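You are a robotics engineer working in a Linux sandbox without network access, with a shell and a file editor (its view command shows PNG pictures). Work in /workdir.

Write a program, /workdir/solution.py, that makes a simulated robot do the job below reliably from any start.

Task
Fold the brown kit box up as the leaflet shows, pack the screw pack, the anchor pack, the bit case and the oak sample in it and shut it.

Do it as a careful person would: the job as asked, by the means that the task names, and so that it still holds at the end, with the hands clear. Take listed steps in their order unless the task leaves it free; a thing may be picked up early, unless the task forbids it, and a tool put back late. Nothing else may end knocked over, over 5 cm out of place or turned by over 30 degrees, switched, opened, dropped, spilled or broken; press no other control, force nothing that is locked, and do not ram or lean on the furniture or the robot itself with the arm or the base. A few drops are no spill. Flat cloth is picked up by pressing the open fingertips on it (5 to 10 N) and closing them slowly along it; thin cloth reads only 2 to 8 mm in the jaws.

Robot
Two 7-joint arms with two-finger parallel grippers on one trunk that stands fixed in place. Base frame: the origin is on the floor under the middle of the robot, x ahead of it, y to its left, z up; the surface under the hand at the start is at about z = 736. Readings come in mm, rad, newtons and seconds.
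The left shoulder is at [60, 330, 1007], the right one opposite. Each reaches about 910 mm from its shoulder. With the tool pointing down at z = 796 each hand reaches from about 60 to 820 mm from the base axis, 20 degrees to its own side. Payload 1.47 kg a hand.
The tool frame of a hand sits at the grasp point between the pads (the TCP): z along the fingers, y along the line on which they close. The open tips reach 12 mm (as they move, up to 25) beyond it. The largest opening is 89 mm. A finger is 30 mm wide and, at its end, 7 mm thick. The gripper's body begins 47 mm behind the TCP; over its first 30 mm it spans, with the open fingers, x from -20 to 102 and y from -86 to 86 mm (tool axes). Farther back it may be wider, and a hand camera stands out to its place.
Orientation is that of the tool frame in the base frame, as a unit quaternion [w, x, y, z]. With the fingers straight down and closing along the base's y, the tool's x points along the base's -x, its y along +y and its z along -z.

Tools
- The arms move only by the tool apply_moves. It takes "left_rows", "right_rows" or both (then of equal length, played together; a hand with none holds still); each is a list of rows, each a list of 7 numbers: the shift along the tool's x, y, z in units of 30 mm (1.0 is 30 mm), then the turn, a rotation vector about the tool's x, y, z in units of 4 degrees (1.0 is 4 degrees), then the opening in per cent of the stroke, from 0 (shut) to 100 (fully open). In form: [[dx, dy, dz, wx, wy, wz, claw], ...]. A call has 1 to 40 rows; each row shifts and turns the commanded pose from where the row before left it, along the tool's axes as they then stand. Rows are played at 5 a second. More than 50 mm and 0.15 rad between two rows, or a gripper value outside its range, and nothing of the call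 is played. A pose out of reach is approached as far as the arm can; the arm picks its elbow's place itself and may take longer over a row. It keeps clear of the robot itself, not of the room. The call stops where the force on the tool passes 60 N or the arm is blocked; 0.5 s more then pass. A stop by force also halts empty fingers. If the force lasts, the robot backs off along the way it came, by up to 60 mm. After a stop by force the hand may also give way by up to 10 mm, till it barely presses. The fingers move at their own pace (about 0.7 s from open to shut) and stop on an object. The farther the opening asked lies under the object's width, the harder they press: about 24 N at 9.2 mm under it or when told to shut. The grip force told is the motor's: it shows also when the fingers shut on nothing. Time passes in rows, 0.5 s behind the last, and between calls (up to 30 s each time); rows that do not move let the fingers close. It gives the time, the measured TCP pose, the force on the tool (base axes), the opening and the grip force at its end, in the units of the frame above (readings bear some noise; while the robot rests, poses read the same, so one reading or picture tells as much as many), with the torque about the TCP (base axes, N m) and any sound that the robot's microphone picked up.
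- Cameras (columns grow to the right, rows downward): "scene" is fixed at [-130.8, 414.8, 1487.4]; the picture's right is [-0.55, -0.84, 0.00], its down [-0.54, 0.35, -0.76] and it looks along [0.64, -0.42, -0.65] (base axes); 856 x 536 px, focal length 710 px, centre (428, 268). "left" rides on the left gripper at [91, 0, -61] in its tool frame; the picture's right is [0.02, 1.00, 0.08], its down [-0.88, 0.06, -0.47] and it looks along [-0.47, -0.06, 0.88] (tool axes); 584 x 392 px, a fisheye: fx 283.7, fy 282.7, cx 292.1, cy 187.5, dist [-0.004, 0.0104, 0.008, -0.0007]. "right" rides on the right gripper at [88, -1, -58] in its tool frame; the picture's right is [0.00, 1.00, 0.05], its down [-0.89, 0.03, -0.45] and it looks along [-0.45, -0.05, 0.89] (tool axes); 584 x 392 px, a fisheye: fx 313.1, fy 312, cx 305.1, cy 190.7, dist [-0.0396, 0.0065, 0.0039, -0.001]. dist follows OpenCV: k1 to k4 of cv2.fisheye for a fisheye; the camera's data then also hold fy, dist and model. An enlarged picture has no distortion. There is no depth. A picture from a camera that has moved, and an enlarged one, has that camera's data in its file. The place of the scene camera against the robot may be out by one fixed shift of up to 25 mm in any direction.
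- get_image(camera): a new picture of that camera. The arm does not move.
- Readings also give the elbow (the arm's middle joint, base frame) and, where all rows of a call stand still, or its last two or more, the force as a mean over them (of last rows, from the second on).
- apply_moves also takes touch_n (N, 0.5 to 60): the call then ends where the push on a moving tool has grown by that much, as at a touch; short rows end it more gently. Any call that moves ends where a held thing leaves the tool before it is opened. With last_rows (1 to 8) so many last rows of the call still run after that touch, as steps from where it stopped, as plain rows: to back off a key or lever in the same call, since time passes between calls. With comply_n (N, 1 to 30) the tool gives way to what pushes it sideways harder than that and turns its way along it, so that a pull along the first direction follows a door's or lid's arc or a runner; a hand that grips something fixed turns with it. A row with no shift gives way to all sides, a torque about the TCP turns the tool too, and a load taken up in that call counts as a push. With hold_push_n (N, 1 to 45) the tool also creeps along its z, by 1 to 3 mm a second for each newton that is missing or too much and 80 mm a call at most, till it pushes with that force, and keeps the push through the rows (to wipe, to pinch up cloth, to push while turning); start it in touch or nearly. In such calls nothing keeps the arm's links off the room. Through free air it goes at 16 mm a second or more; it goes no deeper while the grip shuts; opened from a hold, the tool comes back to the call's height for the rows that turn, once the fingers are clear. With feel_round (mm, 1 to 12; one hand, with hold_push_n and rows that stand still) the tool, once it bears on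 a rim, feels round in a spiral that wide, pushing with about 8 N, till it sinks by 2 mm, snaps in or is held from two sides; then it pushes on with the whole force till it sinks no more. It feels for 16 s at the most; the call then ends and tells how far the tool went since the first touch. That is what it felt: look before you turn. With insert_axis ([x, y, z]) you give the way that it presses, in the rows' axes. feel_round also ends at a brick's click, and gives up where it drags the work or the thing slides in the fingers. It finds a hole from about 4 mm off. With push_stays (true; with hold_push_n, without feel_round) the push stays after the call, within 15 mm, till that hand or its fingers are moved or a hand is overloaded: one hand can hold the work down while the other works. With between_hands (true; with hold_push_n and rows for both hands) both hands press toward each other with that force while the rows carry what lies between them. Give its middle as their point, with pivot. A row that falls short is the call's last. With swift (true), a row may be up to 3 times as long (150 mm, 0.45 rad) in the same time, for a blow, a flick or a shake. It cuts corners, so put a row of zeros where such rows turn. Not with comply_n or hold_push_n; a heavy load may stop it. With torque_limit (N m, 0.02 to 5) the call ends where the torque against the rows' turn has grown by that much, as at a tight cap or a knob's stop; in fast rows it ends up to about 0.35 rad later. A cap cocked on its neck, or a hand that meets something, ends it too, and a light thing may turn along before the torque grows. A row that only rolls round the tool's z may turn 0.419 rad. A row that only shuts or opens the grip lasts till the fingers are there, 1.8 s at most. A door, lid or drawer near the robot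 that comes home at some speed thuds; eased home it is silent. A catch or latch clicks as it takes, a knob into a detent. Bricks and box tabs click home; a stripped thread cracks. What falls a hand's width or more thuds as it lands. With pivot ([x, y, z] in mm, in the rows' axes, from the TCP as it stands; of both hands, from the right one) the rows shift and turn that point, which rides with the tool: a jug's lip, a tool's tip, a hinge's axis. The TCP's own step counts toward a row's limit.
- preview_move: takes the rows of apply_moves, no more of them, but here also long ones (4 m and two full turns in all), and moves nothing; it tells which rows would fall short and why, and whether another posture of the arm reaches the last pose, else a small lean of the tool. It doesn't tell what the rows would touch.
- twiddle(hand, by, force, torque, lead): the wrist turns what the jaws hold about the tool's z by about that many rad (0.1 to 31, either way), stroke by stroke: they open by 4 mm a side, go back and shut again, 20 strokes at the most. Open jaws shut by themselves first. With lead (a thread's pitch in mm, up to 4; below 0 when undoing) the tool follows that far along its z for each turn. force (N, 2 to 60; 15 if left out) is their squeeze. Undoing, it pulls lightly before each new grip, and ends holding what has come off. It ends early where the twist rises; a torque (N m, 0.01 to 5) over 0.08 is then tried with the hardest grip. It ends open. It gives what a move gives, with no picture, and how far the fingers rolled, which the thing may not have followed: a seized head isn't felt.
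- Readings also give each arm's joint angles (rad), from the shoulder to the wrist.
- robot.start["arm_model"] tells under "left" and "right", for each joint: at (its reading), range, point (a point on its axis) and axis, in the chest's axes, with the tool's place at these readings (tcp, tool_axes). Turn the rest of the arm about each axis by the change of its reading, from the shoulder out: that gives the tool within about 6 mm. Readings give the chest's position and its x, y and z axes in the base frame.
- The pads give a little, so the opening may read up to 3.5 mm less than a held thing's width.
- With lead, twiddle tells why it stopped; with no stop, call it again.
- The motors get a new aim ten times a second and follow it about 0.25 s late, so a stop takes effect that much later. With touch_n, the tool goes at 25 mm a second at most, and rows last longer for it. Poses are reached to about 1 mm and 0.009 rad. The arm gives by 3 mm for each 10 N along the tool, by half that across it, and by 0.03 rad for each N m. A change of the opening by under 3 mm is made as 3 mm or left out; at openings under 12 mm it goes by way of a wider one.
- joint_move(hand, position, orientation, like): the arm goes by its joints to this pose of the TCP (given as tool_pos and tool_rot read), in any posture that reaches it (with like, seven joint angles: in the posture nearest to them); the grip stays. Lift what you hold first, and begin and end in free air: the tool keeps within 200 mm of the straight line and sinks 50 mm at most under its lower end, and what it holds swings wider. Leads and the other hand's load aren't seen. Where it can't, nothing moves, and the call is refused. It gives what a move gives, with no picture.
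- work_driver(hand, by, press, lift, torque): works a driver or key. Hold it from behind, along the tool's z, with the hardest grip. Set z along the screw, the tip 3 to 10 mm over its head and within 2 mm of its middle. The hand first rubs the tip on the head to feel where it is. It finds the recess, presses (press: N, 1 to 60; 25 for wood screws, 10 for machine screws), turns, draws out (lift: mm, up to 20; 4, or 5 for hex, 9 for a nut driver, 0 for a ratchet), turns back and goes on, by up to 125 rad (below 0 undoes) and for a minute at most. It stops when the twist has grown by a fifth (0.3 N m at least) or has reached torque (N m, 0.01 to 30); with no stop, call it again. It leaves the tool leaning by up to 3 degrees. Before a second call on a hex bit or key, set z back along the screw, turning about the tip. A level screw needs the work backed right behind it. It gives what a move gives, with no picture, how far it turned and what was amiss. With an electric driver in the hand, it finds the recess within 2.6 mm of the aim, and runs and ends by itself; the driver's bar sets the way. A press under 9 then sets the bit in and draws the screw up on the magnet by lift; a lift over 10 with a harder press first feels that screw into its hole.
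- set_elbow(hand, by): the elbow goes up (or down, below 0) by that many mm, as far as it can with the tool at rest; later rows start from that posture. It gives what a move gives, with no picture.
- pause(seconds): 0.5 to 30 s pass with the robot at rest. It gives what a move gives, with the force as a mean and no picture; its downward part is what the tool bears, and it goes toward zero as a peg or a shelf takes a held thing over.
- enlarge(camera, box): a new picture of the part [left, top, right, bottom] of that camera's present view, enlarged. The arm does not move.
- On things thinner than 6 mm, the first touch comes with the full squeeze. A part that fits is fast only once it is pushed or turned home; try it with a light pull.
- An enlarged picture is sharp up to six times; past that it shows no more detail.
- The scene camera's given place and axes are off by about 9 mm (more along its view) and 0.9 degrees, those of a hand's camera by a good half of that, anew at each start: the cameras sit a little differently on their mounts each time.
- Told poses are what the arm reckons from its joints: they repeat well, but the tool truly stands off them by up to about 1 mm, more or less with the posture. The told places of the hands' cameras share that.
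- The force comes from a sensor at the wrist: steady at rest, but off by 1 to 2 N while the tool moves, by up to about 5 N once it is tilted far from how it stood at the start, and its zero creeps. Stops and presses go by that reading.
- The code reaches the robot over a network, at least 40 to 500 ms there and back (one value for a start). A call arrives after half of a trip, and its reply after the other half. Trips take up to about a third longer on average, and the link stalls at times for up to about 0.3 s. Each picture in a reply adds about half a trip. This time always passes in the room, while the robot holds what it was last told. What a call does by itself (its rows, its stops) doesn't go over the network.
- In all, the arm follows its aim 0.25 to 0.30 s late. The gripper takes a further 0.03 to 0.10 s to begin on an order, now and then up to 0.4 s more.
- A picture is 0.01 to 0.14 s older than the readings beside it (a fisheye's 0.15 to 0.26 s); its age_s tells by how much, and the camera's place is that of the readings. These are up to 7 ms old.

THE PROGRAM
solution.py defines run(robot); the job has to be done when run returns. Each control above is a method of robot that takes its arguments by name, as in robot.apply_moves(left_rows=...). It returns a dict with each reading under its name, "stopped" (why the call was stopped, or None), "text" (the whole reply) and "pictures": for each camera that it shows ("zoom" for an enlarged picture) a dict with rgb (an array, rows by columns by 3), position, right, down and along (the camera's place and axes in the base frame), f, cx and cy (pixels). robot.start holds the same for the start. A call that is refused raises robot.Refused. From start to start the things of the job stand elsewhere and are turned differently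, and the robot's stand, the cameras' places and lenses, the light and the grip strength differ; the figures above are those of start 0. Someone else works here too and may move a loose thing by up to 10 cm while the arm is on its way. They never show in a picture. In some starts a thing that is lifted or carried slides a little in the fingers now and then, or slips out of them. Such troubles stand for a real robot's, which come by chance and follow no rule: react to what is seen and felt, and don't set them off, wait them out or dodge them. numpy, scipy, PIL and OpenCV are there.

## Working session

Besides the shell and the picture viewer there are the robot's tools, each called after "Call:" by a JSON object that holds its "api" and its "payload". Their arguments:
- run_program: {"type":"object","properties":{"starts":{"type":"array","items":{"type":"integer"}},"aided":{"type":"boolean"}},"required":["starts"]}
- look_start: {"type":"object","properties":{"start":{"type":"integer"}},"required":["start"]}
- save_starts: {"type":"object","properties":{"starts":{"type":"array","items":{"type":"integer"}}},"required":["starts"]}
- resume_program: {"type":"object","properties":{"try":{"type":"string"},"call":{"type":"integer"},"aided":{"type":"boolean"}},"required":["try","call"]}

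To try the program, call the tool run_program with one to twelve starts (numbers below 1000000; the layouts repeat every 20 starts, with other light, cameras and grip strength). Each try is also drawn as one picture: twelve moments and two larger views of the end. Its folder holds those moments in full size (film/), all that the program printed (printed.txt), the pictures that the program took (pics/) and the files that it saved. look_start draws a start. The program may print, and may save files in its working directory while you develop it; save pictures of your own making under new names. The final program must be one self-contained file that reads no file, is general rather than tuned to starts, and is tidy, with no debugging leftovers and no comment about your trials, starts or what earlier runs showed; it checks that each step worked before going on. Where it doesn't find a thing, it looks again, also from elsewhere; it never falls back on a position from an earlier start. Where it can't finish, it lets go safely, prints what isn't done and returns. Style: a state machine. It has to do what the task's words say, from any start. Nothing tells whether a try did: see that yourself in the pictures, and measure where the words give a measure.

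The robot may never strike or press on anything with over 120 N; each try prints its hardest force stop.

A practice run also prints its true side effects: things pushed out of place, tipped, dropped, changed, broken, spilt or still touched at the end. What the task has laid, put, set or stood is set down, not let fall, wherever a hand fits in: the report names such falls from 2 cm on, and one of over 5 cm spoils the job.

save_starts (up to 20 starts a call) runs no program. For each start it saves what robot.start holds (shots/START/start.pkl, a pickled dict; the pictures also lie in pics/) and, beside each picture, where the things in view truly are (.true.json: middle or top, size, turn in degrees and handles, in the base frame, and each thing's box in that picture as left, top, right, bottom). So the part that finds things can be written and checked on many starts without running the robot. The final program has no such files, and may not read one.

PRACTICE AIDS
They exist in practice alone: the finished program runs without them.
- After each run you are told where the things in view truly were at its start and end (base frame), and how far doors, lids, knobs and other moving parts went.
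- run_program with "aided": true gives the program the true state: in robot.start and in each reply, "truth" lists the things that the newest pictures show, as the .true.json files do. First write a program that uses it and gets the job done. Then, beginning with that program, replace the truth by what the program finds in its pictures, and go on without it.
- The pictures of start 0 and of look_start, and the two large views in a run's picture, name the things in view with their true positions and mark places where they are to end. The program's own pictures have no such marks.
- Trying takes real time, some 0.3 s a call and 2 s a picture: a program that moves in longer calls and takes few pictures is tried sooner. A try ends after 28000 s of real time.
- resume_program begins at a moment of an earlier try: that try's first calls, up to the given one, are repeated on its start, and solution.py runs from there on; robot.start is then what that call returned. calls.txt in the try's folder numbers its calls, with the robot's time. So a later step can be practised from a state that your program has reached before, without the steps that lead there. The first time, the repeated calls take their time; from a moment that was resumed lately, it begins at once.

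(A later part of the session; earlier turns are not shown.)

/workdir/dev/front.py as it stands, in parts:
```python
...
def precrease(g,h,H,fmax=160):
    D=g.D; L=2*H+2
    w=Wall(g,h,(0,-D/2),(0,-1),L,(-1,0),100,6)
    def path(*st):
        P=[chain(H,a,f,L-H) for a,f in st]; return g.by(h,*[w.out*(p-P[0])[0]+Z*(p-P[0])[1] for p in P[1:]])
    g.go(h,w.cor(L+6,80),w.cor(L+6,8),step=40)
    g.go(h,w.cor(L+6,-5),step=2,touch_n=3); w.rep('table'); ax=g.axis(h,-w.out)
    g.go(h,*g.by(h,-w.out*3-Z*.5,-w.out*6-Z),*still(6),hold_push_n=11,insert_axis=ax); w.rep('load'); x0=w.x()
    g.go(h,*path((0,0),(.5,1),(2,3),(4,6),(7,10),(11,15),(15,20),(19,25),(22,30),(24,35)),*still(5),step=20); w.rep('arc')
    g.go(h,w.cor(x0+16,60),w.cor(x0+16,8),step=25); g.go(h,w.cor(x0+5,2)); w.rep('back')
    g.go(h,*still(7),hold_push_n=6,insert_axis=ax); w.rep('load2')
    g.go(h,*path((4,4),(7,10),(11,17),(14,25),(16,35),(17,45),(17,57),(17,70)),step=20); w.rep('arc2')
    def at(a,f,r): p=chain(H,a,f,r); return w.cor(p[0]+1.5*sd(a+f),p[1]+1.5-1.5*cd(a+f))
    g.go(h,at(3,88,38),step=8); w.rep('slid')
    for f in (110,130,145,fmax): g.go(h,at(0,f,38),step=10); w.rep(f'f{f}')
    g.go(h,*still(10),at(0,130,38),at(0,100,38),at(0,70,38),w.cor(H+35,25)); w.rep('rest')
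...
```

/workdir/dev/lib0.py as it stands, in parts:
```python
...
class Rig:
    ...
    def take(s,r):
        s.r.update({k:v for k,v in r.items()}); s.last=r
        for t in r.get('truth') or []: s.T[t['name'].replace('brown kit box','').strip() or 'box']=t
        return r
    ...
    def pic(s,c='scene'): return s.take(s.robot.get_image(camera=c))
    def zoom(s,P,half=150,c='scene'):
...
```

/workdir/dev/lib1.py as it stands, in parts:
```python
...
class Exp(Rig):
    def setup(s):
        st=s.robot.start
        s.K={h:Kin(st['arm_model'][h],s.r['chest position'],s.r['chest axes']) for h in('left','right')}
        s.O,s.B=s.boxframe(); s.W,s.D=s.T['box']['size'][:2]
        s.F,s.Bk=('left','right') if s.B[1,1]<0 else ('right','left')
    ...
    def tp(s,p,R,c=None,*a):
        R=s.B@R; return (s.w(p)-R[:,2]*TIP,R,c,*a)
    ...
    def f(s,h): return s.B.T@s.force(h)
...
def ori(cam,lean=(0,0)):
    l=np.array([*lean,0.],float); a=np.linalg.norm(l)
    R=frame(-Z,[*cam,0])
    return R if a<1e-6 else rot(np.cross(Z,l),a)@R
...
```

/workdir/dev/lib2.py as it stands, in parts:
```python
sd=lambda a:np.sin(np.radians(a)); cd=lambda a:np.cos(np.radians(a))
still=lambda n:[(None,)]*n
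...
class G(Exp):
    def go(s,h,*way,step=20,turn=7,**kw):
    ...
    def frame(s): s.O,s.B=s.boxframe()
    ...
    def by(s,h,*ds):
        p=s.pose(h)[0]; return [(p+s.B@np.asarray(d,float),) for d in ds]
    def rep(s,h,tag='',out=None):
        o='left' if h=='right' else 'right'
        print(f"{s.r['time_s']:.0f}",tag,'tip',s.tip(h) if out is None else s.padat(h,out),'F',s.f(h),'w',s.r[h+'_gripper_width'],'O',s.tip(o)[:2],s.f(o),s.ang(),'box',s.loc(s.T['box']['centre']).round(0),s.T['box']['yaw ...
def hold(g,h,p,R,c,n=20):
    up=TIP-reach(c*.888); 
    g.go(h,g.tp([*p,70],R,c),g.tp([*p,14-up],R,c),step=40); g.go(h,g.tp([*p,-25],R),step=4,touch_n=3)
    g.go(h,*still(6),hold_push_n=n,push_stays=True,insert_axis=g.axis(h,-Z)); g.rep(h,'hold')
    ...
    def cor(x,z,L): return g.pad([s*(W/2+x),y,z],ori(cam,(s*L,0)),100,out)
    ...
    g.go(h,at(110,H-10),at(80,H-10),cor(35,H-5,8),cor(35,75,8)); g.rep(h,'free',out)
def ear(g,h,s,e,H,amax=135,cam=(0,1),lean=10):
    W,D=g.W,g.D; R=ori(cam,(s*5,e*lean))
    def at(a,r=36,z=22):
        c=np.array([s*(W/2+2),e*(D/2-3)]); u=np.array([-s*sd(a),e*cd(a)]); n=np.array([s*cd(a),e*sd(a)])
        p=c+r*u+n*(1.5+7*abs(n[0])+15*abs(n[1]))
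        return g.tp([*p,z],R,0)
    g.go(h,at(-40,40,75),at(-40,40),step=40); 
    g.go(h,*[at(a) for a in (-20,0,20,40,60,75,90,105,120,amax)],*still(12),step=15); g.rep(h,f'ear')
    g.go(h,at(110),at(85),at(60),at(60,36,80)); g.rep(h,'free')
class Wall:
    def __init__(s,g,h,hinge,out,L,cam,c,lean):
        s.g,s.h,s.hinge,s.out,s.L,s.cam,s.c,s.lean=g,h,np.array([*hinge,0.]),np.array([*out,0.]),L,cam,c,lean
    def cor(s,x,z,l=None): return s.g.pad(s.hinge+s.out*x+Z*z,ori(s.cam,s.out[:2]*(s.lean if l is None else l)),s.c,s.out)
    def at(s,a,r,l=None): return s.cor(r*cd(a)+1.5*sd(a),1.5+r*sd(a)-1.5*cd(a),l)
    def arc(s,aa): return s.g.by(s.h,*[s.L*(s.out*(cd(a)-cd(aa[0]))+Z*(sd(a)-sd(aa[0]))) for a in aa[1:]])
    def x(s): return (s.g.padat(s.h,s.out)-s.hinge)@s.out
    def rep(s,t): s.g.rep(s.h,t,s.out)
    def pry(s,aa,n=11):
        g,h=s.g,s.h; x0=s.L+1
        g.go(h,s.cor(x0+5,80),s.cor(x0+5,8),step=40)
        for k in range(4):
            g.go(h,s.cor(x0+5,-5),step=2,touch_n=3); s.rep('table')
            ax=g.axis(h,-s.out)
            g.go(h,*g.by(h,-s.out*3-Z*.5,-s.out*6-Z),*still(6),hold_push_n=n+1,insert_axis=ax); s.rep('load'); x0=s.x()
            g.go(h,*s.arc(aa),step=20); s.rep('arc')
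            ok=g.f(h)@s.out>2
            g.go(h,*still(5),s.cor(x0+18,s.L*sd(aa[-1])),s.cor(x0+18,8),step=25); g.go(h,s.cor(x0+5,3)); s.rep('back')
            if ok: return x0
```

View /workdir/dev/v.png

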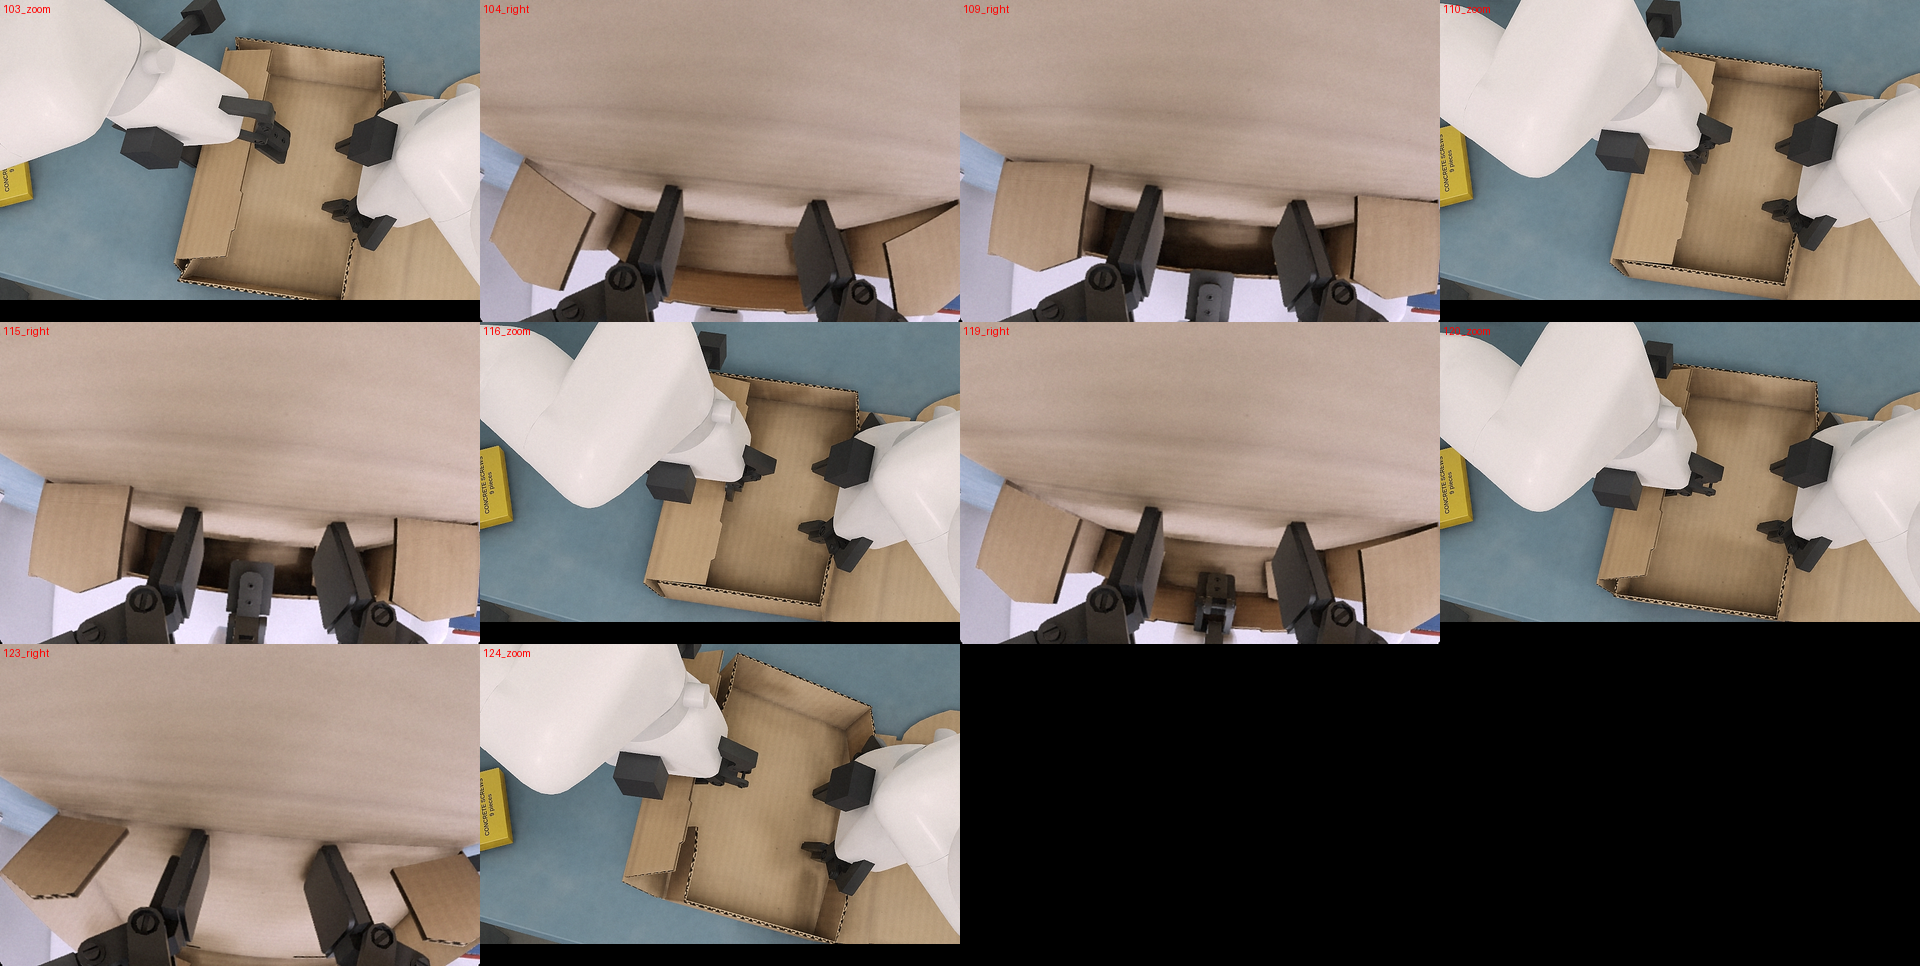

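```bash
cd /workdir && grep pause runs/021*/calls.txt; cat > dev/e7.py <<'EOF'
def run(robot):
    g=G(robot); g.pic(); g.setup(); F,B=g.F,g.Bk; W,D=g.W,g.D
    H=49.5; h=B
    w=Wall(g,h,(-W/2,35),(-1,0),H,(0,1),100,8)
    for t in (10,15,30):
        g.take(robot.pause(seconds=t)); w.rep(f'held {t}')
        g.go(h,*[w.at(a,H-12) for a in (120,100,80,65)]); w.rep('free')
        g.go(h,*[w.at(a,H-12) for a in (80,100,120,132)]); g.go(h,w.at(134,H-12))
    g.go(h,*[w.at(a,H-12) for a in (120,100,80,65)]); g.take(robot.pause(seconds=20)); w.rep('later')
EOF
dev/x dev/e7.py
```

```text
17 39.6 s pause
31 69.1 s pause
```

Call:
{"api": "resume_program", "payload": {"try": "021_start148", "call": 17, "aided": true}}

```text
start 148: the program ran to its end; ended at 131 s after 15 calls; force stops 0; side effects: kit box is still touched; picture: runs/030_start148/film.png
truly, at the start (base frame, mm): brown kit box middle [464.0, 28.0, 741.0], turned 180.0 degrees; screw pack middle [437.0, 307.0, 749.0], turned 26.0 degrees; brown kit box inside top [464.0, 26.0, 743.0], turned 180.0 degrees; anchor pack middle [544.0, -363.0, 750.0], turned -73.0 degrees; bit case middle [624.0, -342.0, 749.0], turned 81.0 degrees; oak sample middle [663.0, 338.0, 749.0], turned -96.0 degrees; brown kit box left lid wing middle [585.0, -173.0, 741.0], turned to 0.0 degrees (shut 90.0, open 0.0); leaflet middle [829.0, -150.0, 873.0], turned -97.0 degrees; brown kit box left back ear middle [595.0, -73.0, 741.0], turned to 0.0 degrees (shut 90.0, open 0.0); brown kit box lid flap middle [463.0, -261.0, 741.0], turned to 0.0 degrees (shut 90.0, open 0.0); brown kit box lid middle [463.0, -170.0, 741.0], turned to 0.0 degrees (shut 90.0, open 0.0); brown kit box inner wall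 middle [464.0, 184.0, 741.0], turned to -0.0 degrees (shut 90.0, open 0.0); brown kit box wall top middle [464.0, 157.0, 741.0], turned to -0.0 degrees (shut 90.0, open 0.0); brown kit box front wall middle [464.0, 129.0, 741.0], turned to -0.0 degrees (shut 90.0, open 0.0); brown kit box right front ear middle [332.0, 132.0, 741.0], turned to -0.0 degrees (shut 90.0, open 0.0); brown kit box back wall middle [463.0, -74.0, 741.0], turned to -0.0 degrees (shut 90.0, open 0.0)
truly, at the end (base frame, mm): brown kit box middle [466.0, 25.0, 741.0], turned 179.0 degrees; screw pack middle [437.0, 307.0, 749.0], turned 26.0 degrees; brown kit box inside top [466.0, 24.0, 743.0], turned 179.0 degrees; anchor pack middle [544.0, -363.0, 750.0], turned -73.0 degrees; bit case middle [624.0, -342.0, 749.0], turned 81.0 degrees; oak sample middle [663.0, 338.0, 749.0], turned -96.0 degrees; brown kit box left side middle [578.0, 24.0, 766.0], turned to 79.7 degrees (shut 90.0, open 0.0); brown kit box front wall middle [467.0, 127.0, 741.0], turned to 0.0 degrees (shut 90.0, open 0.0); brown kit box left back ear middle [577.0, -77.0, 766.0], turned to -0.0 degrees (shut 90.0, open 0.0); brown kit box wall top middle [468.0, 154.0, 742.0], turned to -0.0 degrees (shut 90.0, open 0.0); brown kit box inner wall middle [468.0, 182.0, 742.0], turned to -0.0 degrees (shut 90.0, open 0.0); brown kit box back wall middle [465.0, -76.0, 741.0], turned to 0.0 degrees (shut 90.0, open 0.0); brown kit box left front ear middle [579.0, 128.0, 766.0], turned to -0.0 degrees (shut 90.0, open 0.0); brown kit box right side middle [334.0, 27.0, 742.0], turned to 0.0 degrees (shut 90.0, open 0.0); brown kit box right front ear middle [336.0, 131.0, 742.0], turned to 0.0 degrees (shut 90.0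, open 0.0); brown kit box left lid wing middle [585.0, -176.0, 742.0], turned to 0.0 degrees (shut 90.0, open 0.0)
truly, parts that move: brown kit box left lid wing turns from 90 (shut) to 0 (open) degrees: 0 at the start, 0 to 0 on the way, 0 at the end; brown kit box left back ear turns from 90 (shut) to 0 (open) degrees: 0 at the start, 0 to 0 on the way, -0 at the end; brown kit box lid flap turns from 90 (shut) to 0 (open) degrees: 0 at the start, 0 to 0 on the way, 0 at the end; brown kit box lid turns from 90 (shut) to 0 (open) degrees: 0 at the start, 0 to 0 on the way, -0 at the end; brown kit box inner wall turns from 90 (shut) to 0 (open) degrees: -0 at the start, -0 to -0 on the way, -0 at the end; brown kit box wall top turns from 90 (shut) to 0 (open) degrees: -0 at the start, -0 to -0 on the way, -0 at the end; brown kit box front wall turns from 90 (shut) to 0 (open) degrees: -0 at the start, -0 to -0 on the way, 0 at the end; brown kit box right front ear turns from 90 (shut) to 0 (open) degrees: -0 at the start, -0 to -0 on the way, 0 at the end
```

```bash
cd /workdir && dev/show 4 480
```

```text
/workdir/runs/030_start148
50 held 10 tip [-81.9 32.1 29.5] F [-1.2 -0.2 3.8] w 89.3 ls=134 box [0. 0. 1.] 179.0 0
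52 free tip [-122.7 36.6 31. ] F [-0.1 0.1 0. ] w 88.7 ls=80 box [0. 0. 1.] 179.0 0
70 held 15 tip [-81.8 34.9 30. ] F [-3.2 1.3 0.8] w 88.7 ls=133 box [-1. -0. 1.] 179.0 0
72 free tip [-123.5 34.1 33.7] F [-0.1 0.2 -0.1] w 88.7 ls=80 box [-1. -0. 1.] 179.0 0
105 held 30 tip [-81.9 35.4 29.4] F [-3.4 0.8 0.8] w 88.7 ls=134 box [-1. -0. 1.] 179.0 0
106 free tip [-123.7 35. 34.3] F [ 0.1 -0.1 0.2] w 88.7 ls=80 box [-1. -0. 1.] 179.0 0
130 later tip [-123.7 34.3 33.4] F [0.2 0.1 0.1] w 88.7 ls=80 box [-1. -0. 1.] 179.0 0
32 130.5 s pause
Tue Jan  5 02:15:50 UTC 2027
```

```bash
cd /workdir; python3 - <<'EOF'
s=open('dev/front.py').read()
s=s[:s.index("    for f in (110,130,145,fmax)")]+'''    g.go(h,at(8,105,38),at(18,115,38),at(27,120,38),*still(8),step=10); w.rep('creased')
    g.go(h,at(18,100,38),at(10,70,38),w.cor(H+45,40),w.cor(H+45,20,20),w.cor(H+10,3,40),step=15); w.rep('rest')
def roll(g,h,H,B):
    w=Wall(g,h,(0,-g.D/2),(0,-1),H+3,(-1,0),100,40)
    g.go(h,w.cor(H-3,3),w.cor(H-9,6),w.at(20,H-10),step=5); w.rep('under')
    g.go(h,*[w.at(a,37,l) for a,l in ((35,40),(50,45),(65,52),(78,56),(87,56))],step=10); w.rep('up')
    g.zoom(g.w([0,-60,0]),150); g.pic(h)
    for k,(l,c,z,y) in enumerate(((56,48,38,4),(42,46,38,4),(28,44,38,4),(14,41,38,3),(3,38,36,2),(0,33,28,1),(0,27,20,0),(0,20,15,0),(0,13,12,0),(0,8,12,0))):
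        w.c=c; g.go(h,w.cor(y,z,l),step=6,turn=4); w.rep(f'{l,c,z}')
        if k in (3,6,9): g.pic(B); g.zoom(g.w([0,-60,0]),150)
        if np.linalg.norm(g.f(h))>25: g.pic(B); g.zoom(g.w([0,-60,0]),150); return
    g.go(h,(None,None,40)); g.go(h,*g.by(h,[0,0,80])); w.rep('end'); g.pic(B); g.zoom(g.w([0,-60,0]),150)
'''
open('dev/front.py','w').write(s)
EOF
cat > dev/e7.py <<'EOF'
def run(robot):
    g=G(robot); g.pic(); g.setup(); F,B=g.F,g.Bk; W,D=g.W,g.D
    H=49.5; h=F
    precrease(g,h,H); g.frame(); roll(g,h,H,B)
EOF
dev/x dev/front.py dev/e7.py
```

```text
(no output)
```

Call:
{"api": "resume_program", "payload": {"try": "021_start148", "call": 48, "aided": true}}

```text
start 148: the program ran to its end; ended at 160 s after 27 calls; force stops 0; side effects: kit box is still touched; kit box front is still touched; kit box inner is still touched; picture: runs/031_start148/film.png
truly, at the start (base frame, mm): brown kit box middle [464.0, 28.0, 741.0], turned 180.0 degrees; screw pack middle [437.0, 307.0, 749.0], turned 26.0 degrees; brown kit box inside top [464.0, 26.0, 743.0], turned 180.0 degrees; anchor pack middle [544.0, -363.0, 750.0], turned -73.0 degrees; bit case middle [624.0, -342.0, 749.0], turned 81.0 degrees; oak sample middle [663.0, 338.0, 749.0], turned -96.0 degrees; brown kit box left lid wing middle [585.0, -173.0, 741.0], turned to 0.0 degrees (shut 90.0, open 0.0); leaflet middle [829.0, -150.0, 873.0], turned -97.0 degrees; brown kit box left back ear middle [595.0, -73.0, 741.0], turned to 0.0 degrees (shut 90.0, open 0.0); brown kit box lid flap middle [463.0, -261.0, 741.0], turned to 0.0 degrees (shut 90.0, open 0.0); brown kit box lid middle [463.0, -170.0, 741.0], turned to 0.0 degrees (shut 90.0, open 0.0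); brown kit box inner wall middle [464.0, 184.0, 741.0], turned to -0.0 degrees (shut 90.0, open 0.0); brown kit box wall top middle [464.0, 157.0, 741.0], turned to -0.0 degrees (shut 90.0, open 0.0); brown kit box front wall middle [464.0, 129.0, 741.0], turned to -0.0 degrees (shut 90.0, open 0.0); brown kit box right front ear middle [332.0, 132.0, 741.0], turned to -0.0 degrees (shut 90.0, open 0.0); brown kit box back wall middle [463.0, -74.0, 741.0], turned to -0.0 degrees (shut 90.0, open 0.0)
truly, at the end (base frame, mm): brown kit box middle [480.0, 29.0, 741.0], turned -178.0 degrees; screw pack middle [437.0, 307.0, 749.0], turned 26.0 degrees; brown kit box inside top [480.0, 27.0, 743.0], turned -178.0 degrees; anchor pack middle [544.0, -363.0, 750.0], turned -73.0 degrees; bit case middle [624.0, -342.0, 749.0], turned 81.0 degrees; oak sample middle [663.0, 338.0, 749.0], turned -96.0 degrees; brown kit box inner wall middle [479.0, 76.0, 788.0], turned to 8.0 degrees (shut 90.0, open 0.0); brown kit box wall top middle [478.0, 103.0, 790.0], turned to 90.0 degrees (shut 90.0, open 0.0); brown kit box front wall middle [478.0, 106.0, 766.0], turned to 88.3 degrees (shut 90.0, open 0.0); brown kit box back wall middle [484.0, -72.0, 741.0], turned to 0.0 degrees (shut 90.0, open 0.0); brown kit box left back ear middle [563.0, -47.0, 765.0], turned to 79.7 degrees (shut 90.0, open 0.0); brown kit box right back ear middle [404.0, -48.0, 765.0], turned to 88.8 degrees (shut 90.0, open 0.0); brown kit box right front ear middle [399.0, 86.0, 765.0], turned to 116.0 degrees (shut 90.0, open 0.0); brown kit box left front ear middle [557.0, 92.0, 765.0], turned to 114.3 degrees (shut 90.0, open 0.0); brown kit box left side middle [587.0, 32.0, 766.0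], turned to 91.6 degrees (shut 90.0, open 0.0); brown kit box right side middle [374.0, 25.0, 766.0], turned to 91.6 degrees (shut 90.0, open 0.0)
truly, parts that move: brown kit box left lid wing turns from 90 (shut) to 0 (open) degrees: 0 at the start, 0 to 0 on the way, 0 at the end; brown kit box left back ear turns from 90 (shut) to 0 (open) degrees: 0 at the start, 0 to 79.7 on the way, 79.7 at the end; brown kit box lid flap turns from 90 (shut) to 0 (open) degrees: 0 at the start, 0 to 0 on the way, 0 at the end; brown kit box lid turns from 90 (shut) to 0 (open) degrees: 0 at the start, 0 to 0 on the way, -0 at the end; brown kit box inner wall turns from 90 (shut) to 0 (open) degrees: -0 at the start, -1 to 14.2 on the way, 8 at the end; brown kit box wall top turns from 90 (shut) to 0 (open) degrees: -0 at the start, -0 to 110.8 on the way, 90 at the end; brown kit box front wall turns from 90 (shut) to 0 (open) degrees: -0 at the start, -0 to 88.3 on the way, 88.3 at the end; brown kit box right front ear turns from 90 (shut) to 0 (open) degrees: -0 at the start, -0 to 116.7 on the way, 116 at the end
```

```bash
cd /workdir && dev/show 4 480
```

```text
/workdir/runs/031_start148
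125 table tip [ 0.7 -183.2 0.3] F [-0.2 0.1 0.5] w 88.4 lbe=80 lfe=85 ls=72 rbe=89 rfe=86 rs=71 box [-1. 0. 1.] -178.0 0
127 load tip [ -0.5 -176.1 0.4] F [ -0.2 -11.3 3.6] w 89.3 lbe=80 lfe=85 ls=72 rbe=89 rfe=86 rs=71 box [-2. 2. 1.] -178.0 0
131 arc tip [ -0.2 -145.2 65.9] F [-1.2 -6.1 2.9] w 89.3 fw=23 iw=14 lbe=80 lfe=85 ls=72 rbe=89 rfe=86 rs=71 wt=25 box [-2. 3. 1.] -178.0 0
134 back tip [ -0.1 -182. 1.7] F [-0.2 -0.1 0.2] w 88.4 fw=5 iw=-1 lbe=80 lfe=85 ls=72 rbe=89 rfe=86 rs=71 wt=7 box [-2. 3. 1.] -178.0 0
136 load2 tip [ -0. -173.9 2.3] F [-0.4 -5.3 0.7] w 88.7 fw=5 iw=-1 lbe=80 lfe=85 ls=72 rbe=89 rfe=86 rs=71 wt=7 box [-2. 2. 1.] -178.0 0
138 arc2 tip [ -0.6 -122.7 58.9] F [-0.6 -4.5 2.4] w 88.7 fw=20 iw=14 lbe=80 lfe=85 ls=72 rbe=89 rfe=86 rs=71 wt=56 box [-2. 3. 1.] -178.0 0
140 slid tip [ -0.3 -125.9 43.3] F [-0.4 -4.4 3.6] w 88.7 fw=9 iw=11 lbe=80 lfe=85 ls=72 rbe=89 rfe=86 rs=71 wt=68 box [-2. 3. 1.] -178.0 0
143 creased tip [ 0.6 -90.3 43.9] F [-1.4 -4.6 1.3] w 88.7 fw=22 iw=10 lbe=80 lfe=88 ls=72 rbe=89 rfe=88 rs=71 wt=111 box [-2. 3. 1.] -178.0 0
146 rest tip [ -0.2 -133.5 3.8] F [-0.7 -0.7 2. ] w 88.7 fw=9 iw=1 lbe=80 lfe=85 ls=72 rbe=89 rfe=86 rs=71 wt=59 box [-2. 2. 1.] -178.0 0
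148 under tip [ 1.2 -119.8 10.6] F [ 0. -8.3 -0.6] w 89.3 fw=17 iw=1 lbe=80 lfe=85 ls=72 rbe=89 rfe=86 rs=71 wt=59 box [-1. 0. 1.] -178.0 0
150 up tip [ 0.1 -77.7 39.3] F [-0.8 -4.8 -1.9] w 88.7 fw=86 iw=1 lbe=80 lfe=100 ls=72 rbe=89 rfe=101 rs=71 wt=54 box [-2. 2. 2.] -178.0 0
152 (56, 48, 38) tip [ -0. -78.4 39.1] F [-0.9 -2.7 0.6] w 42.9 fw=85 iw=1 lbe=80 lfe=96 ls=73 rbe=89 rfe=97 rs=72 wt=51 box [-2. 2. 1.] -178.0 0
154 (42, 46, 38) tip [ 0.2 -80.1 38.2] F [-0.8 -1.2 1.6] w 42.0 fw=86 iw=2 lbe=80 lfe=104 ls=76 rbe=89 rfe=105 rs=75 wt=65 box [-2. 2. 1.] -178.0 0
155 (28, 44, 38) tip [ -0.6 -80.2 39.4] F [ 0.2 -0.1 5.5] w 39.7 fw=87 iw=4 lbe=80 lfe=112 ls=82 rbe=89 rfe=114 rs=81 wt=77 box [-2. 2. 1.] -178.0 0
157 (14, 41, 38) tip [ -0.5 -79.3 39.6] F [ 0.5 -0.2 6.1] w 37.1 fw=88 iw=5 lbe=80 lfe=114 ls=91 rbe=89 rfe=117 rs=92 wt=92 box [-2. 1. 1.] -178.0 0
158 (3, 38, 36) tip [ -0.6 -78.2 44. ] F [ 6.7 -2.4 21.3] w 38.9 fw=88 iw=6 lbe=80 lfe=114 ls=92 rbe=89 rfe=116 rs=92 wt=91 box [-2. 1. 1.] -178.0 0
160 (0, 33, 28) tip [ -1.1 -79. 44.3] F [13.5 -0.6 46. ] w 44.4 fw=88 iw=8 lbe=80 lfe=114 ls=92 rbe=89 rfe=116 rs=92 wt=90 box [-2. 1. 1.] -178.0 0
75 160.1 s enlarge
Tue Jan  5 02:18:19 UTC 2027
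```

View /workdir/dev/v.png

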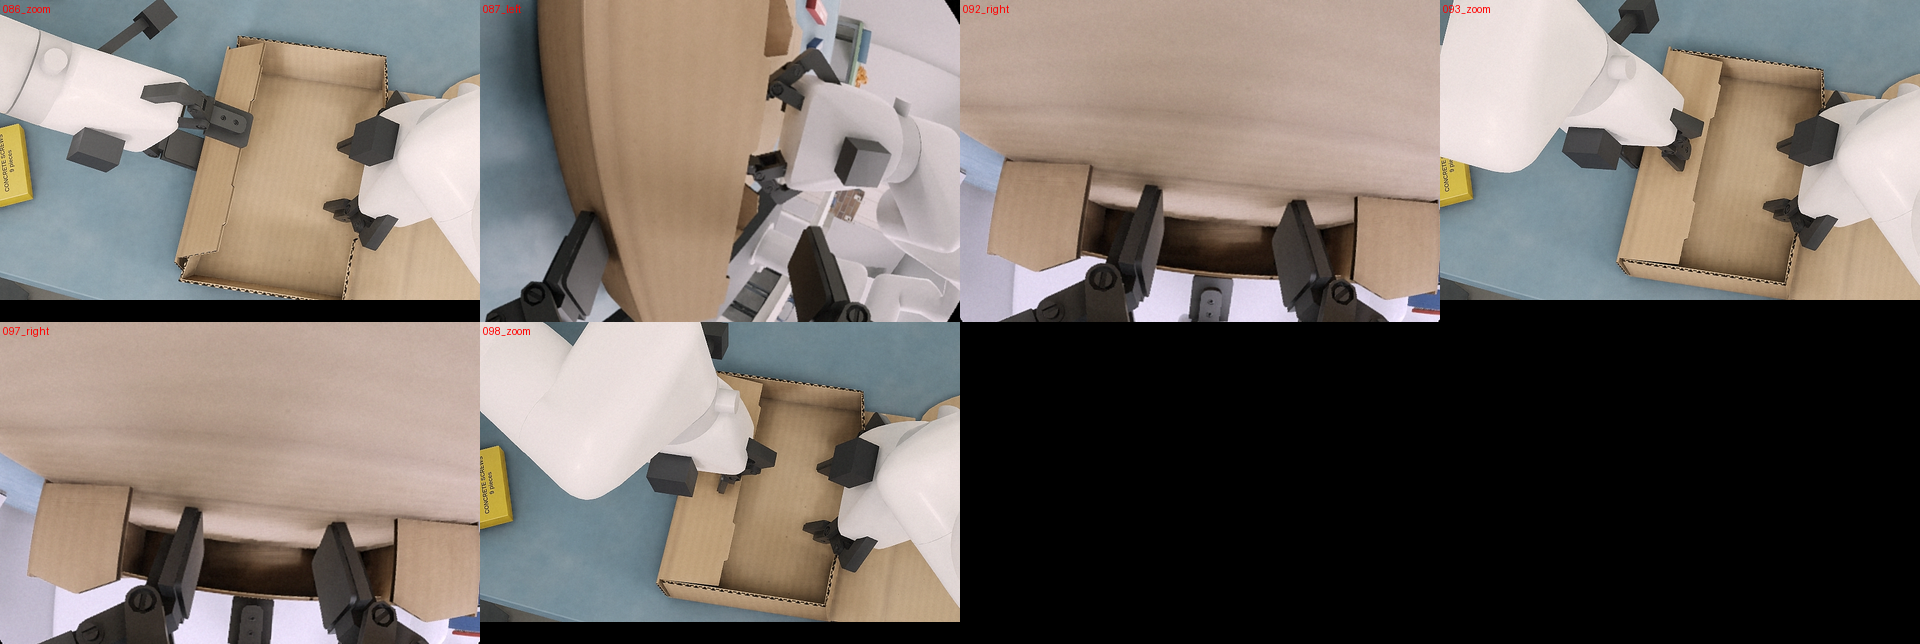

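```bash
cd /workdir && python3 - <<'EOF'
s=open('dev/lib2.py').read()
a=s.index('def ear('); b=s.index('class Wall')
s=s[:a]+'''def ear(g,h,s,e,H,amax=135,cam=(0,1),lean=10,wait=15):
    W,D=g.W,g.D
    def at(a,r=36,z=15):
        c=np.array([s*(W/2+1),e*(D/2-3)]); u=np.array([-s*sd(a),e*cd(a)]); n=np.array([s*cd(a),e*sd(a)])
        p=c+r*u+n*(1.5+5*abs(n[0])+14*abs(n[1]))
        return g.tp([*p,z+7*max(0,sd(a))],ori(cam,(10*n[0],e*lean)),0)
    g.go(h,at(-40,40,75),at(-40,40),step=40); 
    g.go(h,*[at(a) for a in (-20,0,20,40)],step=15); g.rep(h,f'ear40')
    g.go(h,*[at(a) for a in (60,75,90,105,120,135,150) if a<amax],at(amax),*still(wait),step=15); g.rep(h,f'ear')
    g.go(h,at(110),at(85),at(60),at(60,36,80)); g.rep(h,'free')
'''+s[b:]
open('dev/lib2.py','w').write(s)
EOF
cat > dev/e7.py <<'EOF'
def run(robot):
    g=G(robot); g.pic(); g.setup(); F,B=g.F,g.Bk; W,D=g.W,g.D
    H=49.5; h=F; RB=ori((0,1),(0,35))
    ear(g,B,1,1,H,162)
    ear(g,B,-1,1,H,162)
    g.go(F,*g.by(F,[0,0,30],[0,-60,100]))
    hold(g,B,[0,45],RB,60,30); g.frame()
    ear(g,F,1,-1,H,115,(0,-1),wait=0)
    ear(g,F,-1,-1,H,115,(0,-1),wait=0); g.pic()
    precrease(g,h,H); g.frame(); roll(g,h,H,B)
EOF
dev/x dev/front.py dev/e7.py
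```

```text
(no output)
```

Call:
{"api": "resume_program", "payload": {"try": "021_start148", "call": 32, "aided": true}}

```text
start 148: the program ran to its end; ended at 159 s after 48 calls; force stops 0; side effects: kit box is still touched; kit box inner is still touched; picture: runs/032_start148/film.png
truly, at the start (base frame, mm): brown kit box middle [464.0, 28.0, 741.0], turned 180.0 degrees; screw pack middle [437.0, 307.0, 749.0], turned 26.0 degrees; brown kit box inside top [464.0, 26.0, 743.0], turned 180.0 degrees; anchor pack middle [544.0, -363.0, 750.0], turned -73.0 degrees; bit case middle [624.0, -342.0, 749.0], turned 81.0 degrees; oak sample middle [663.0, 338.0, 749.0], turned -96.0 degrees; brown kit box left lid wing middle [585.0, -173.0, 741.0], turned to 0.0 degrees (shut 90.0, open 0.0); leaflet middle [829.0, -150.0, 873.0], turned -97.0 degrees; brown kit box left back ear middle [595.0, -73.0, 741.0], turned to 0.0 degrees (shut 90.0, open 0.0); brown kit box lid flap middle [463.0, -261.0, 741.0], turned to 0.0 degrees (shut 90.0, open 0.0); brown kit box lid middle [463.0, -170.0, 741.0], turned to 0.0 degrees (shut 90.0, open 0.0); brown kit box inner wall middle [464.0, 184.0, 741.0], turned to -0.0 degrees (shut 90.0, open 0.0); brown kit box wall top middle [464.0, 157.0, 741.0], turned to -0.0 degrees (shut 90.0, open 0.0); brown kit box front wall middle [464.0, 129.0, 741.0], turned to -0.0 degrees (shut 90.0, open 0.0); brown kit box right front ear middle [332.0, 132.0, 741.0], turned to -0.0 degrees (shut 90.0, open 0.0); brown kit box back wall middle [463.0, -74.0, 741.0], turned to -0.0 degrees (shut 90.0, open 0.0)
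truly, at the end (base frame, mm): brown kit box middle [481.0, 32.0, 741.0], turned -179.0 degrees; screw pack middle [437.0, 307.0, 749.0], turned 26.0 degrees; brown kit box inside top [481.0, 30.0, 743.0], turned -179.0 degrees; anchor pack middle [544.0, -363.0, 750.0], turned -73.0 degrees; bit case middle [624.0, -342.0, 749.0], turned 81.0 degrees; oak sample middle [663.0, 338.0, 749.0], turned -96.0 degrees; brown kit box wall top middle [480.0, 104.0, 791.0], turned to 79.1 degrees (shut 90.0, open 0.0); brown kit box inner wall middle [480.0, 78.0, 783.0], turned to 29.7 degrees (shut 90.0, open 0.0); brown kit box front wall middle [479.0, 108.0, 766.0], turned to 91.1 degrees (shut 90.0, open 0.0); brown kit box back wall middle [482.0, -69.0, 741.0], turned to 0.0 degrees (shut 90.0, open 0.0); brown kit box left back ear middle [561.0, -40.0, 765.0], turned to 89.4 degrees (shut 90.0, open 0.0); brown kit box right back ear middle [403.0, -42.0, 765.0], turned to 89.9 degrees (shut 90.0, open 0.0); brown kit box right front ear middle [403.0, 96.0, 765.0], turned to 105.3 degrees (shut 90.0, open 0.0); brown kit box left front ear middle [557.0, 98.0, 765.0], turned to 105.1 degrees (shut 90.0, open 0.0); brown kit box left side middle [587.0, 34.0, 766.0], turned to 91.7 degrees (shut 90.0, open 0.0); brown kit box right side middle [374.0, 30.0, 766.0], turned to 91.7 degrees (shut 90.0, open 0.0)
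truly, parts that move: brown kit box left lid wing turns from 90 (shut) to 0 (open) degrees: 0 at the start, 0 to 0 on the way, 0 at the end; brown kit box left back ear turns from 90 (shut) to 0 (open) degrees: 0 at the start, 0 to 158.1 on the way, 89.4 at the end; brown kit box lid flap turns from 90 (shut) to 0 (open) degrees: 0 at the start, 0 to 0 on the way, 0 at the end; brown kit box lid turns from 90 (shut) to 0 (open) degrees: 0 at the start, -0.1 to 0 on the way, -0 at the end; brown kit box inner wall turns from 90 (shut) to 0 (open) degrees: -0 at the start, -1 to 29.7 on the way, 29.7 at the end; brown kit box wall top turns from 90 (shut) to 0 (open) degrees: -0 at the start, -0 to 106.1 on the way, 79.1 at the end; brown kit box front wall turns from 90 (shut) to 0 (open) degrees: -0 at the start, -0 to 91.6 on the way, 91.1 at the end; brown kit box right front ear turns from 90 (shut) to 0 (open) degrees: -0 at the start, -0 to 118.1 on the way, 105.3 at the end
```

```bash
cd /workdir && dev/show 4 480
```

```text
/workdir/runs/032_start148
75 ear40 tip [ 95. 110.1 19.2] F [1.1 1.9 0.3] w 0.0 ls=78 rbe=43 rs=87 box [0. 0. 1.] -179.0 0
80 ear tip [88. 41.8 16.3] F [-0.2 0.2 0.4] w 0.0 ls=78 rbe=159 rs=75 box [0. 0. 1.] -179.0 0
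82 free tip [ 84.2 106.2 86.3] F [0.3 0.1 0. ] w 0.0 ls=78 rbe=90 rs=74 box [0. 0. 1.] -179.0 0
87 ear40 tip [-96.4 110.5 19.6] F [-0.8 0.6 0.4] w 0.0 lbe=39 ls=89 rs=74 box [0. 0. 1.] -179.0 0
92 ear tip [-86.8 42.3 17.6] F [0.8 0.4 0.4] w 0.0 lbe=158 ls=73 rbe=90 rs=74 box [0. 0. 1.] -179.0 0
94 free tip [-84.2 105.2 85.6] F [0.3 0.1 0.1] w 0.0 lbe=89 ls=73 rs=74 box [0. 0. 1.] -179.0 0
101 hold tip [-2.6 43.8 8.7] F [ 6.9 3.5 31.8] w 56.3 lbe=89 ls=73 rbe=90 rs=74 box [ 2. -6. 1.] -179.0 0
105 ear40 tip [ 96.2 -110.6 19.2] F [ 0.9 -0.7 -0.8] w 0.0 lbe=89 ls=73 rbe=90 rfe=38 rs=90 box [-1. -1. 1.] -179.0 0
107 ear tip [ 68.1 -72.5 22.3] F [-0.5 -0.9 0.3] w 0.0 lbe=89 ls=73 rbe=90 rfe=118 rs=83 box [-1. -1. 1.] -179.0 0
109 free tip [ 85.2 -106.2 85.5] F [-0.3 -0.1 0.1] w 0.0 lbe=89 ls=73 rbe=90 rfe=59 rs=76 box [-2. -1. 1.] -179.0 0
114 ear40 tip [ -96.6 -109.9 20.3] F [-0.9 -1.3 0.6] w 0.0 lbe=89 lfe=44 ls=88 rbe=90 rs=76 box [-2. -1. 1.] -179.0 0
116 ear tip [-68.4 -73.7 20.7] F [ 0.1 -0.6 0.4] w 0.0 lbe=89 lfe=113 ls=80 rbe=90 rs=76 box [-2. -1. 1.] -179.0 0
118 free tip [ -84.7 -105. 85.5] F [-0.2 -0.1 0. ] w 0.0 lbe=89 lfe=60 ls=77 rbe=90 rs=76 box [-2. -1. 1.] -179.0 0
124 table tip [ 0.2 -183. 0.4] F [-0.3 -0.1 0.5] w 88.4 lbe=89 lfe=60 ls=77 rbe=90 rfe=59 rs=76 box [-2. -1. 1.] -179.0 0
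126 load tip [ -0.6 -177.7 0.5] F [ -0.4 -10.6 3.2] w 89.3 lbe=89 lfe=60 ls=77 rbe=90 rfe=59 rs=76 box [-3. 1. 1.] -179.0 0
130 arc tip [ -0.4 -146.3 65.4] F [-0.3 -6.2 3.4] w 89.3 fw=22 iw=14 lbe=89 lfe=60 ls=77 rbe=90 rfe=59 rs=76 wt=25 box [-4. 2. 1.] -179.0 0
133 back tip [ -0.2 -182.3 1.2] F [0. 0. 0.2] w 88.4 fw=5 iw=-1 lbe=89 lfe=60 ls=77 rbe=90 rfe=59 rs=76 wt=7 box [-4. 1. 1.] -179.0 0
135 load2 tip [ -0.1 -174.9 1.9] F [ 0.5 -5.8 0.9] w 88.7 fw=5 iw=-1 lbe=89 lfe=60 ls=77 rbe=90 rfe=59 rs=76 wt=7 box [-4. 1. 1.] -179.0 0
137 arc2 tip [ -0.2 -123.6 58.3] F [-0.2 -4.5 2.4] w 88.7 fw=20 iw=14 lbe=89 lfe=60 ls=77 rbe=90 rfe=59 rs=76 wt=56 box [-4. 1. 1.] -179.0 0
138 slid tip [ -1. -126. 43.8] F [-0.1 -4.2 3.8] w 88.7 fw=8 iw=11 lbe=89 lfe=60 ls=77 rbe=90 rfe=59 rs=76 wt=71 box [-4. 1. 1.] -179.0 0
141 creased tip [ -0.9 -92.1 46.6] F [-1.8 -7. 4. ] w 89.3 fw=26 iw=9 lbe=89 lfe=85 ls=77 rbe=90 rfe=85 rs=77 wt=106 box [-4. 1. 1.] -179.0 0
144 rest tip [ 1.4 -132.7 1. ] F [-0.7 -1.9 3.3] w 89.3 fw=10 iw=1 lbe=89 lfe=60 ls=77 rbe=90 rfe=59 rs=77 wt=57 box [-4. 1. 1.] -179.0 0
146 under tip [ 1.1 -118.2 11.6] F [ 0.5 -7.6 -0.3] w 89.3 fw=20 iw=1 lbe=89 lfe=60 ls=77 rbe=90 rfe=59 rs=77 wt=54 box [-1. 0. 1.] -179.0 0
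148 up tip [ -0.1 -80.2 38.9] F [-0.6 -5.9 0.3] w 88.7 fw=84 iw=1 lbe=89 lfe=97 ls=67 rbe=90 rfe=97 wt=48 box [-1. 0. 1.] -179.0 0
151 (56, 48, 38) tip [ -0.2 -77.5 39. ] F [-0.8 -3.1 2.2] w 43.2 fw=88 lbe=89 lfe=102 ls=69 rbe=90 rfe=102 rs=69 wt=47 box [-1. 0. 1.] -179.0 0
152 (42, 46, 38) tip [ 0.1 -80.3 37.9] F [-1.4 -1.9 1.4] w 41.5 fw=89 iw=2 lbe=89 lfe=109 ls=74 rbe=90 rfe=109 rs=74 wt=62 box [-1. 0. 1.] -179.0 0
154 (28, 44, 38) tip [ -0.4 -78.8 39.5] F [-0.4 -0.3 5.2] w 39.7 fw=92 iw=4 lbe=89 lfe=116 ls=81 rbe=90 rfe=117 rs=81 wt=72 box [-1. 0. 1.] -179.0 0
156 (14, 41, 38) tip [ -0.1 -79.3 38.8] F [-1.9 -0.2 5.7] w 37.1 fw=91 iw=6 lbe=89 lfe=108 ls=91 rbe=90 rfe=108 rs=91 wt=90 box [-1. 0. 1.] -179.0 0
157 (3, 38, 36) tip [ -0.1 -77.4 42.7] F [ 4.9 -0.6 17.9] w 37.1 fw=91 iw=11 lbe=89 lfe=107 ls=92 rbe=90 rfe=107 rs=92 wt=89 box [-1. 0. 1.] -179.0 0
158 (0, 33, 28) tip [ -0.6 -77.2 42.4] F [13.8 -3.2 44.9] w 35.1 fw=91 iw=28 lbe=89 lfe=106 ls=92 rbe=90 rfe=106 rs=92 wt=80 box [-2. 0. 1.] -179.0 0
80 158.8 s enlarge
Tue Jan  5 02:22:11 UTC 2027
```

View /workdir/dev/v.png

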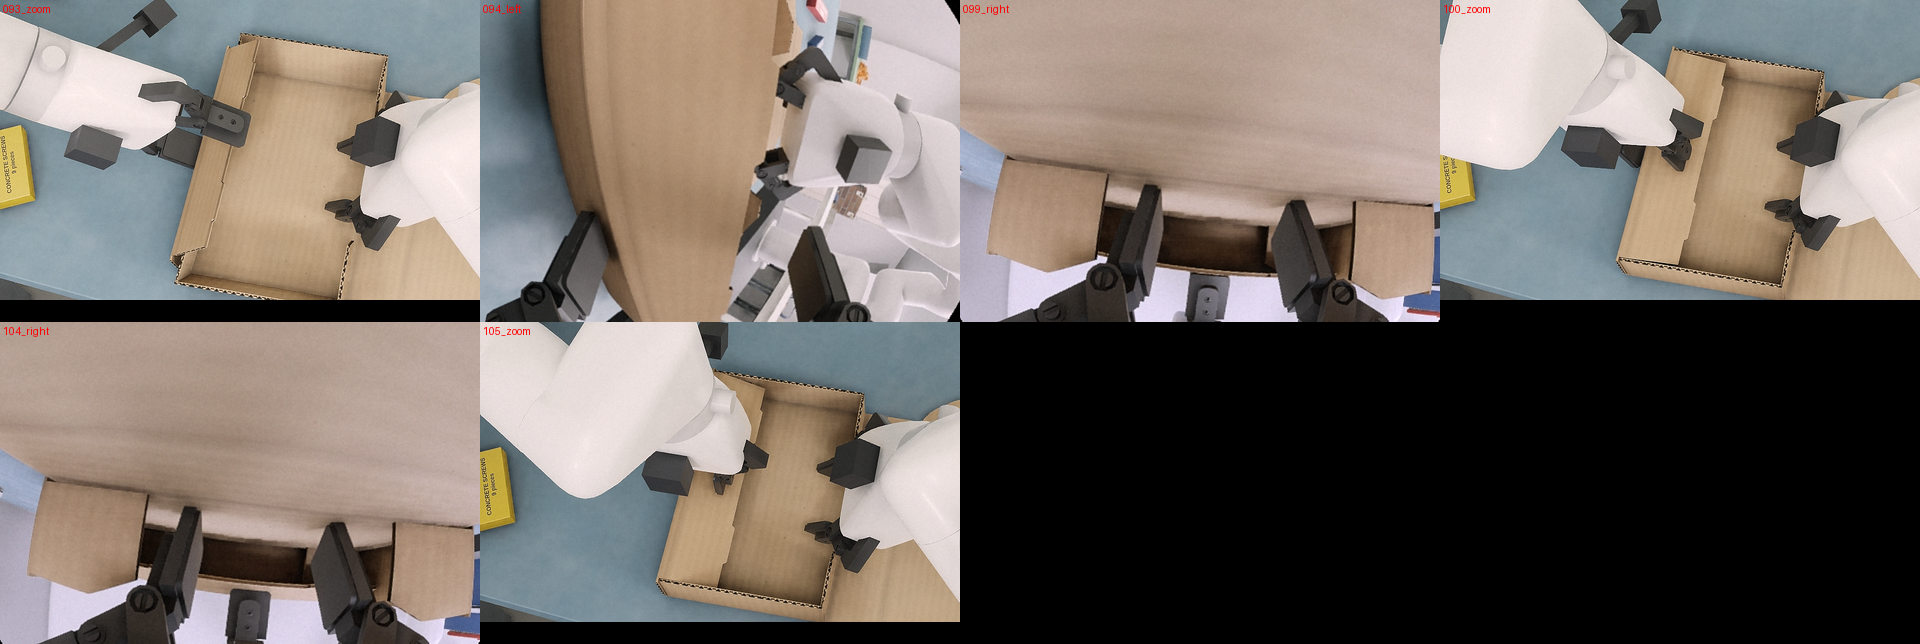

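```bash
cd /workdir && tail -22 runs/032*/calls.txt | head -9; cat >> dev/front.py <<'EOF'
def fork(w,H,a,f,r1=12,r2=35):
    def un(t): return np.array([-cd(t),sd(t)]),np.array([-sd(t),-cd(t)])
    u1,n1=un(a); u2,_=un(a+min(f,90)); u3,n3=un(a+f)
    P1=[0,1.5]+(H-r1)*u1+1.5*n1; P2=[0,1.5]+H*u1+6*u2+(r2-6)*u3+1.5*n3; d=P2-P1
    w.c=np.linalg.norm(d)/.888
    return w.cor(-P1[0],P1[1],np.degrees(np.arctan2(d[1],d[0])))
EOF
cat > dev/e7.py <<'EOF'
def run(robot):
    g=G(robot); g.pic(); g.setup(); F,B=g.F,g.Bk; W,D=g.W,g.D
    H=49.5; h=F
    w=Wall(g,h,(0,-g.D/2),(0,-1),H+3,(-1,0),100,40)
    for a,l in ((35,40),(50,45),(65,52),(80,56)): g.go(h,w.at(a,37,l),step=10); w.rep('up')
    for a,f in ((80,62),(80,75),(80,85),(80,92),(80,97),(70,102),(80,97),(86,92),(90,88),(90,92),(90,97)):
        g.go(h,fork(w,H,a,f),*still(2),step=6,turn=4); w.rep(f'{a,f}')
EOF
dev/x dev/front.py dev/e7.py
```

```text
59 131.7 s apply_moves
60 132.6 s apply_moves
61 134.7 s apply_moves
62 136.8 s apply_moves
63 138.0 s apply_moves
64 141.3 s apply_moves
65 144.4 s apply_moves
66 146.5 s apply_moves
67 148.4 s apply_moves
```

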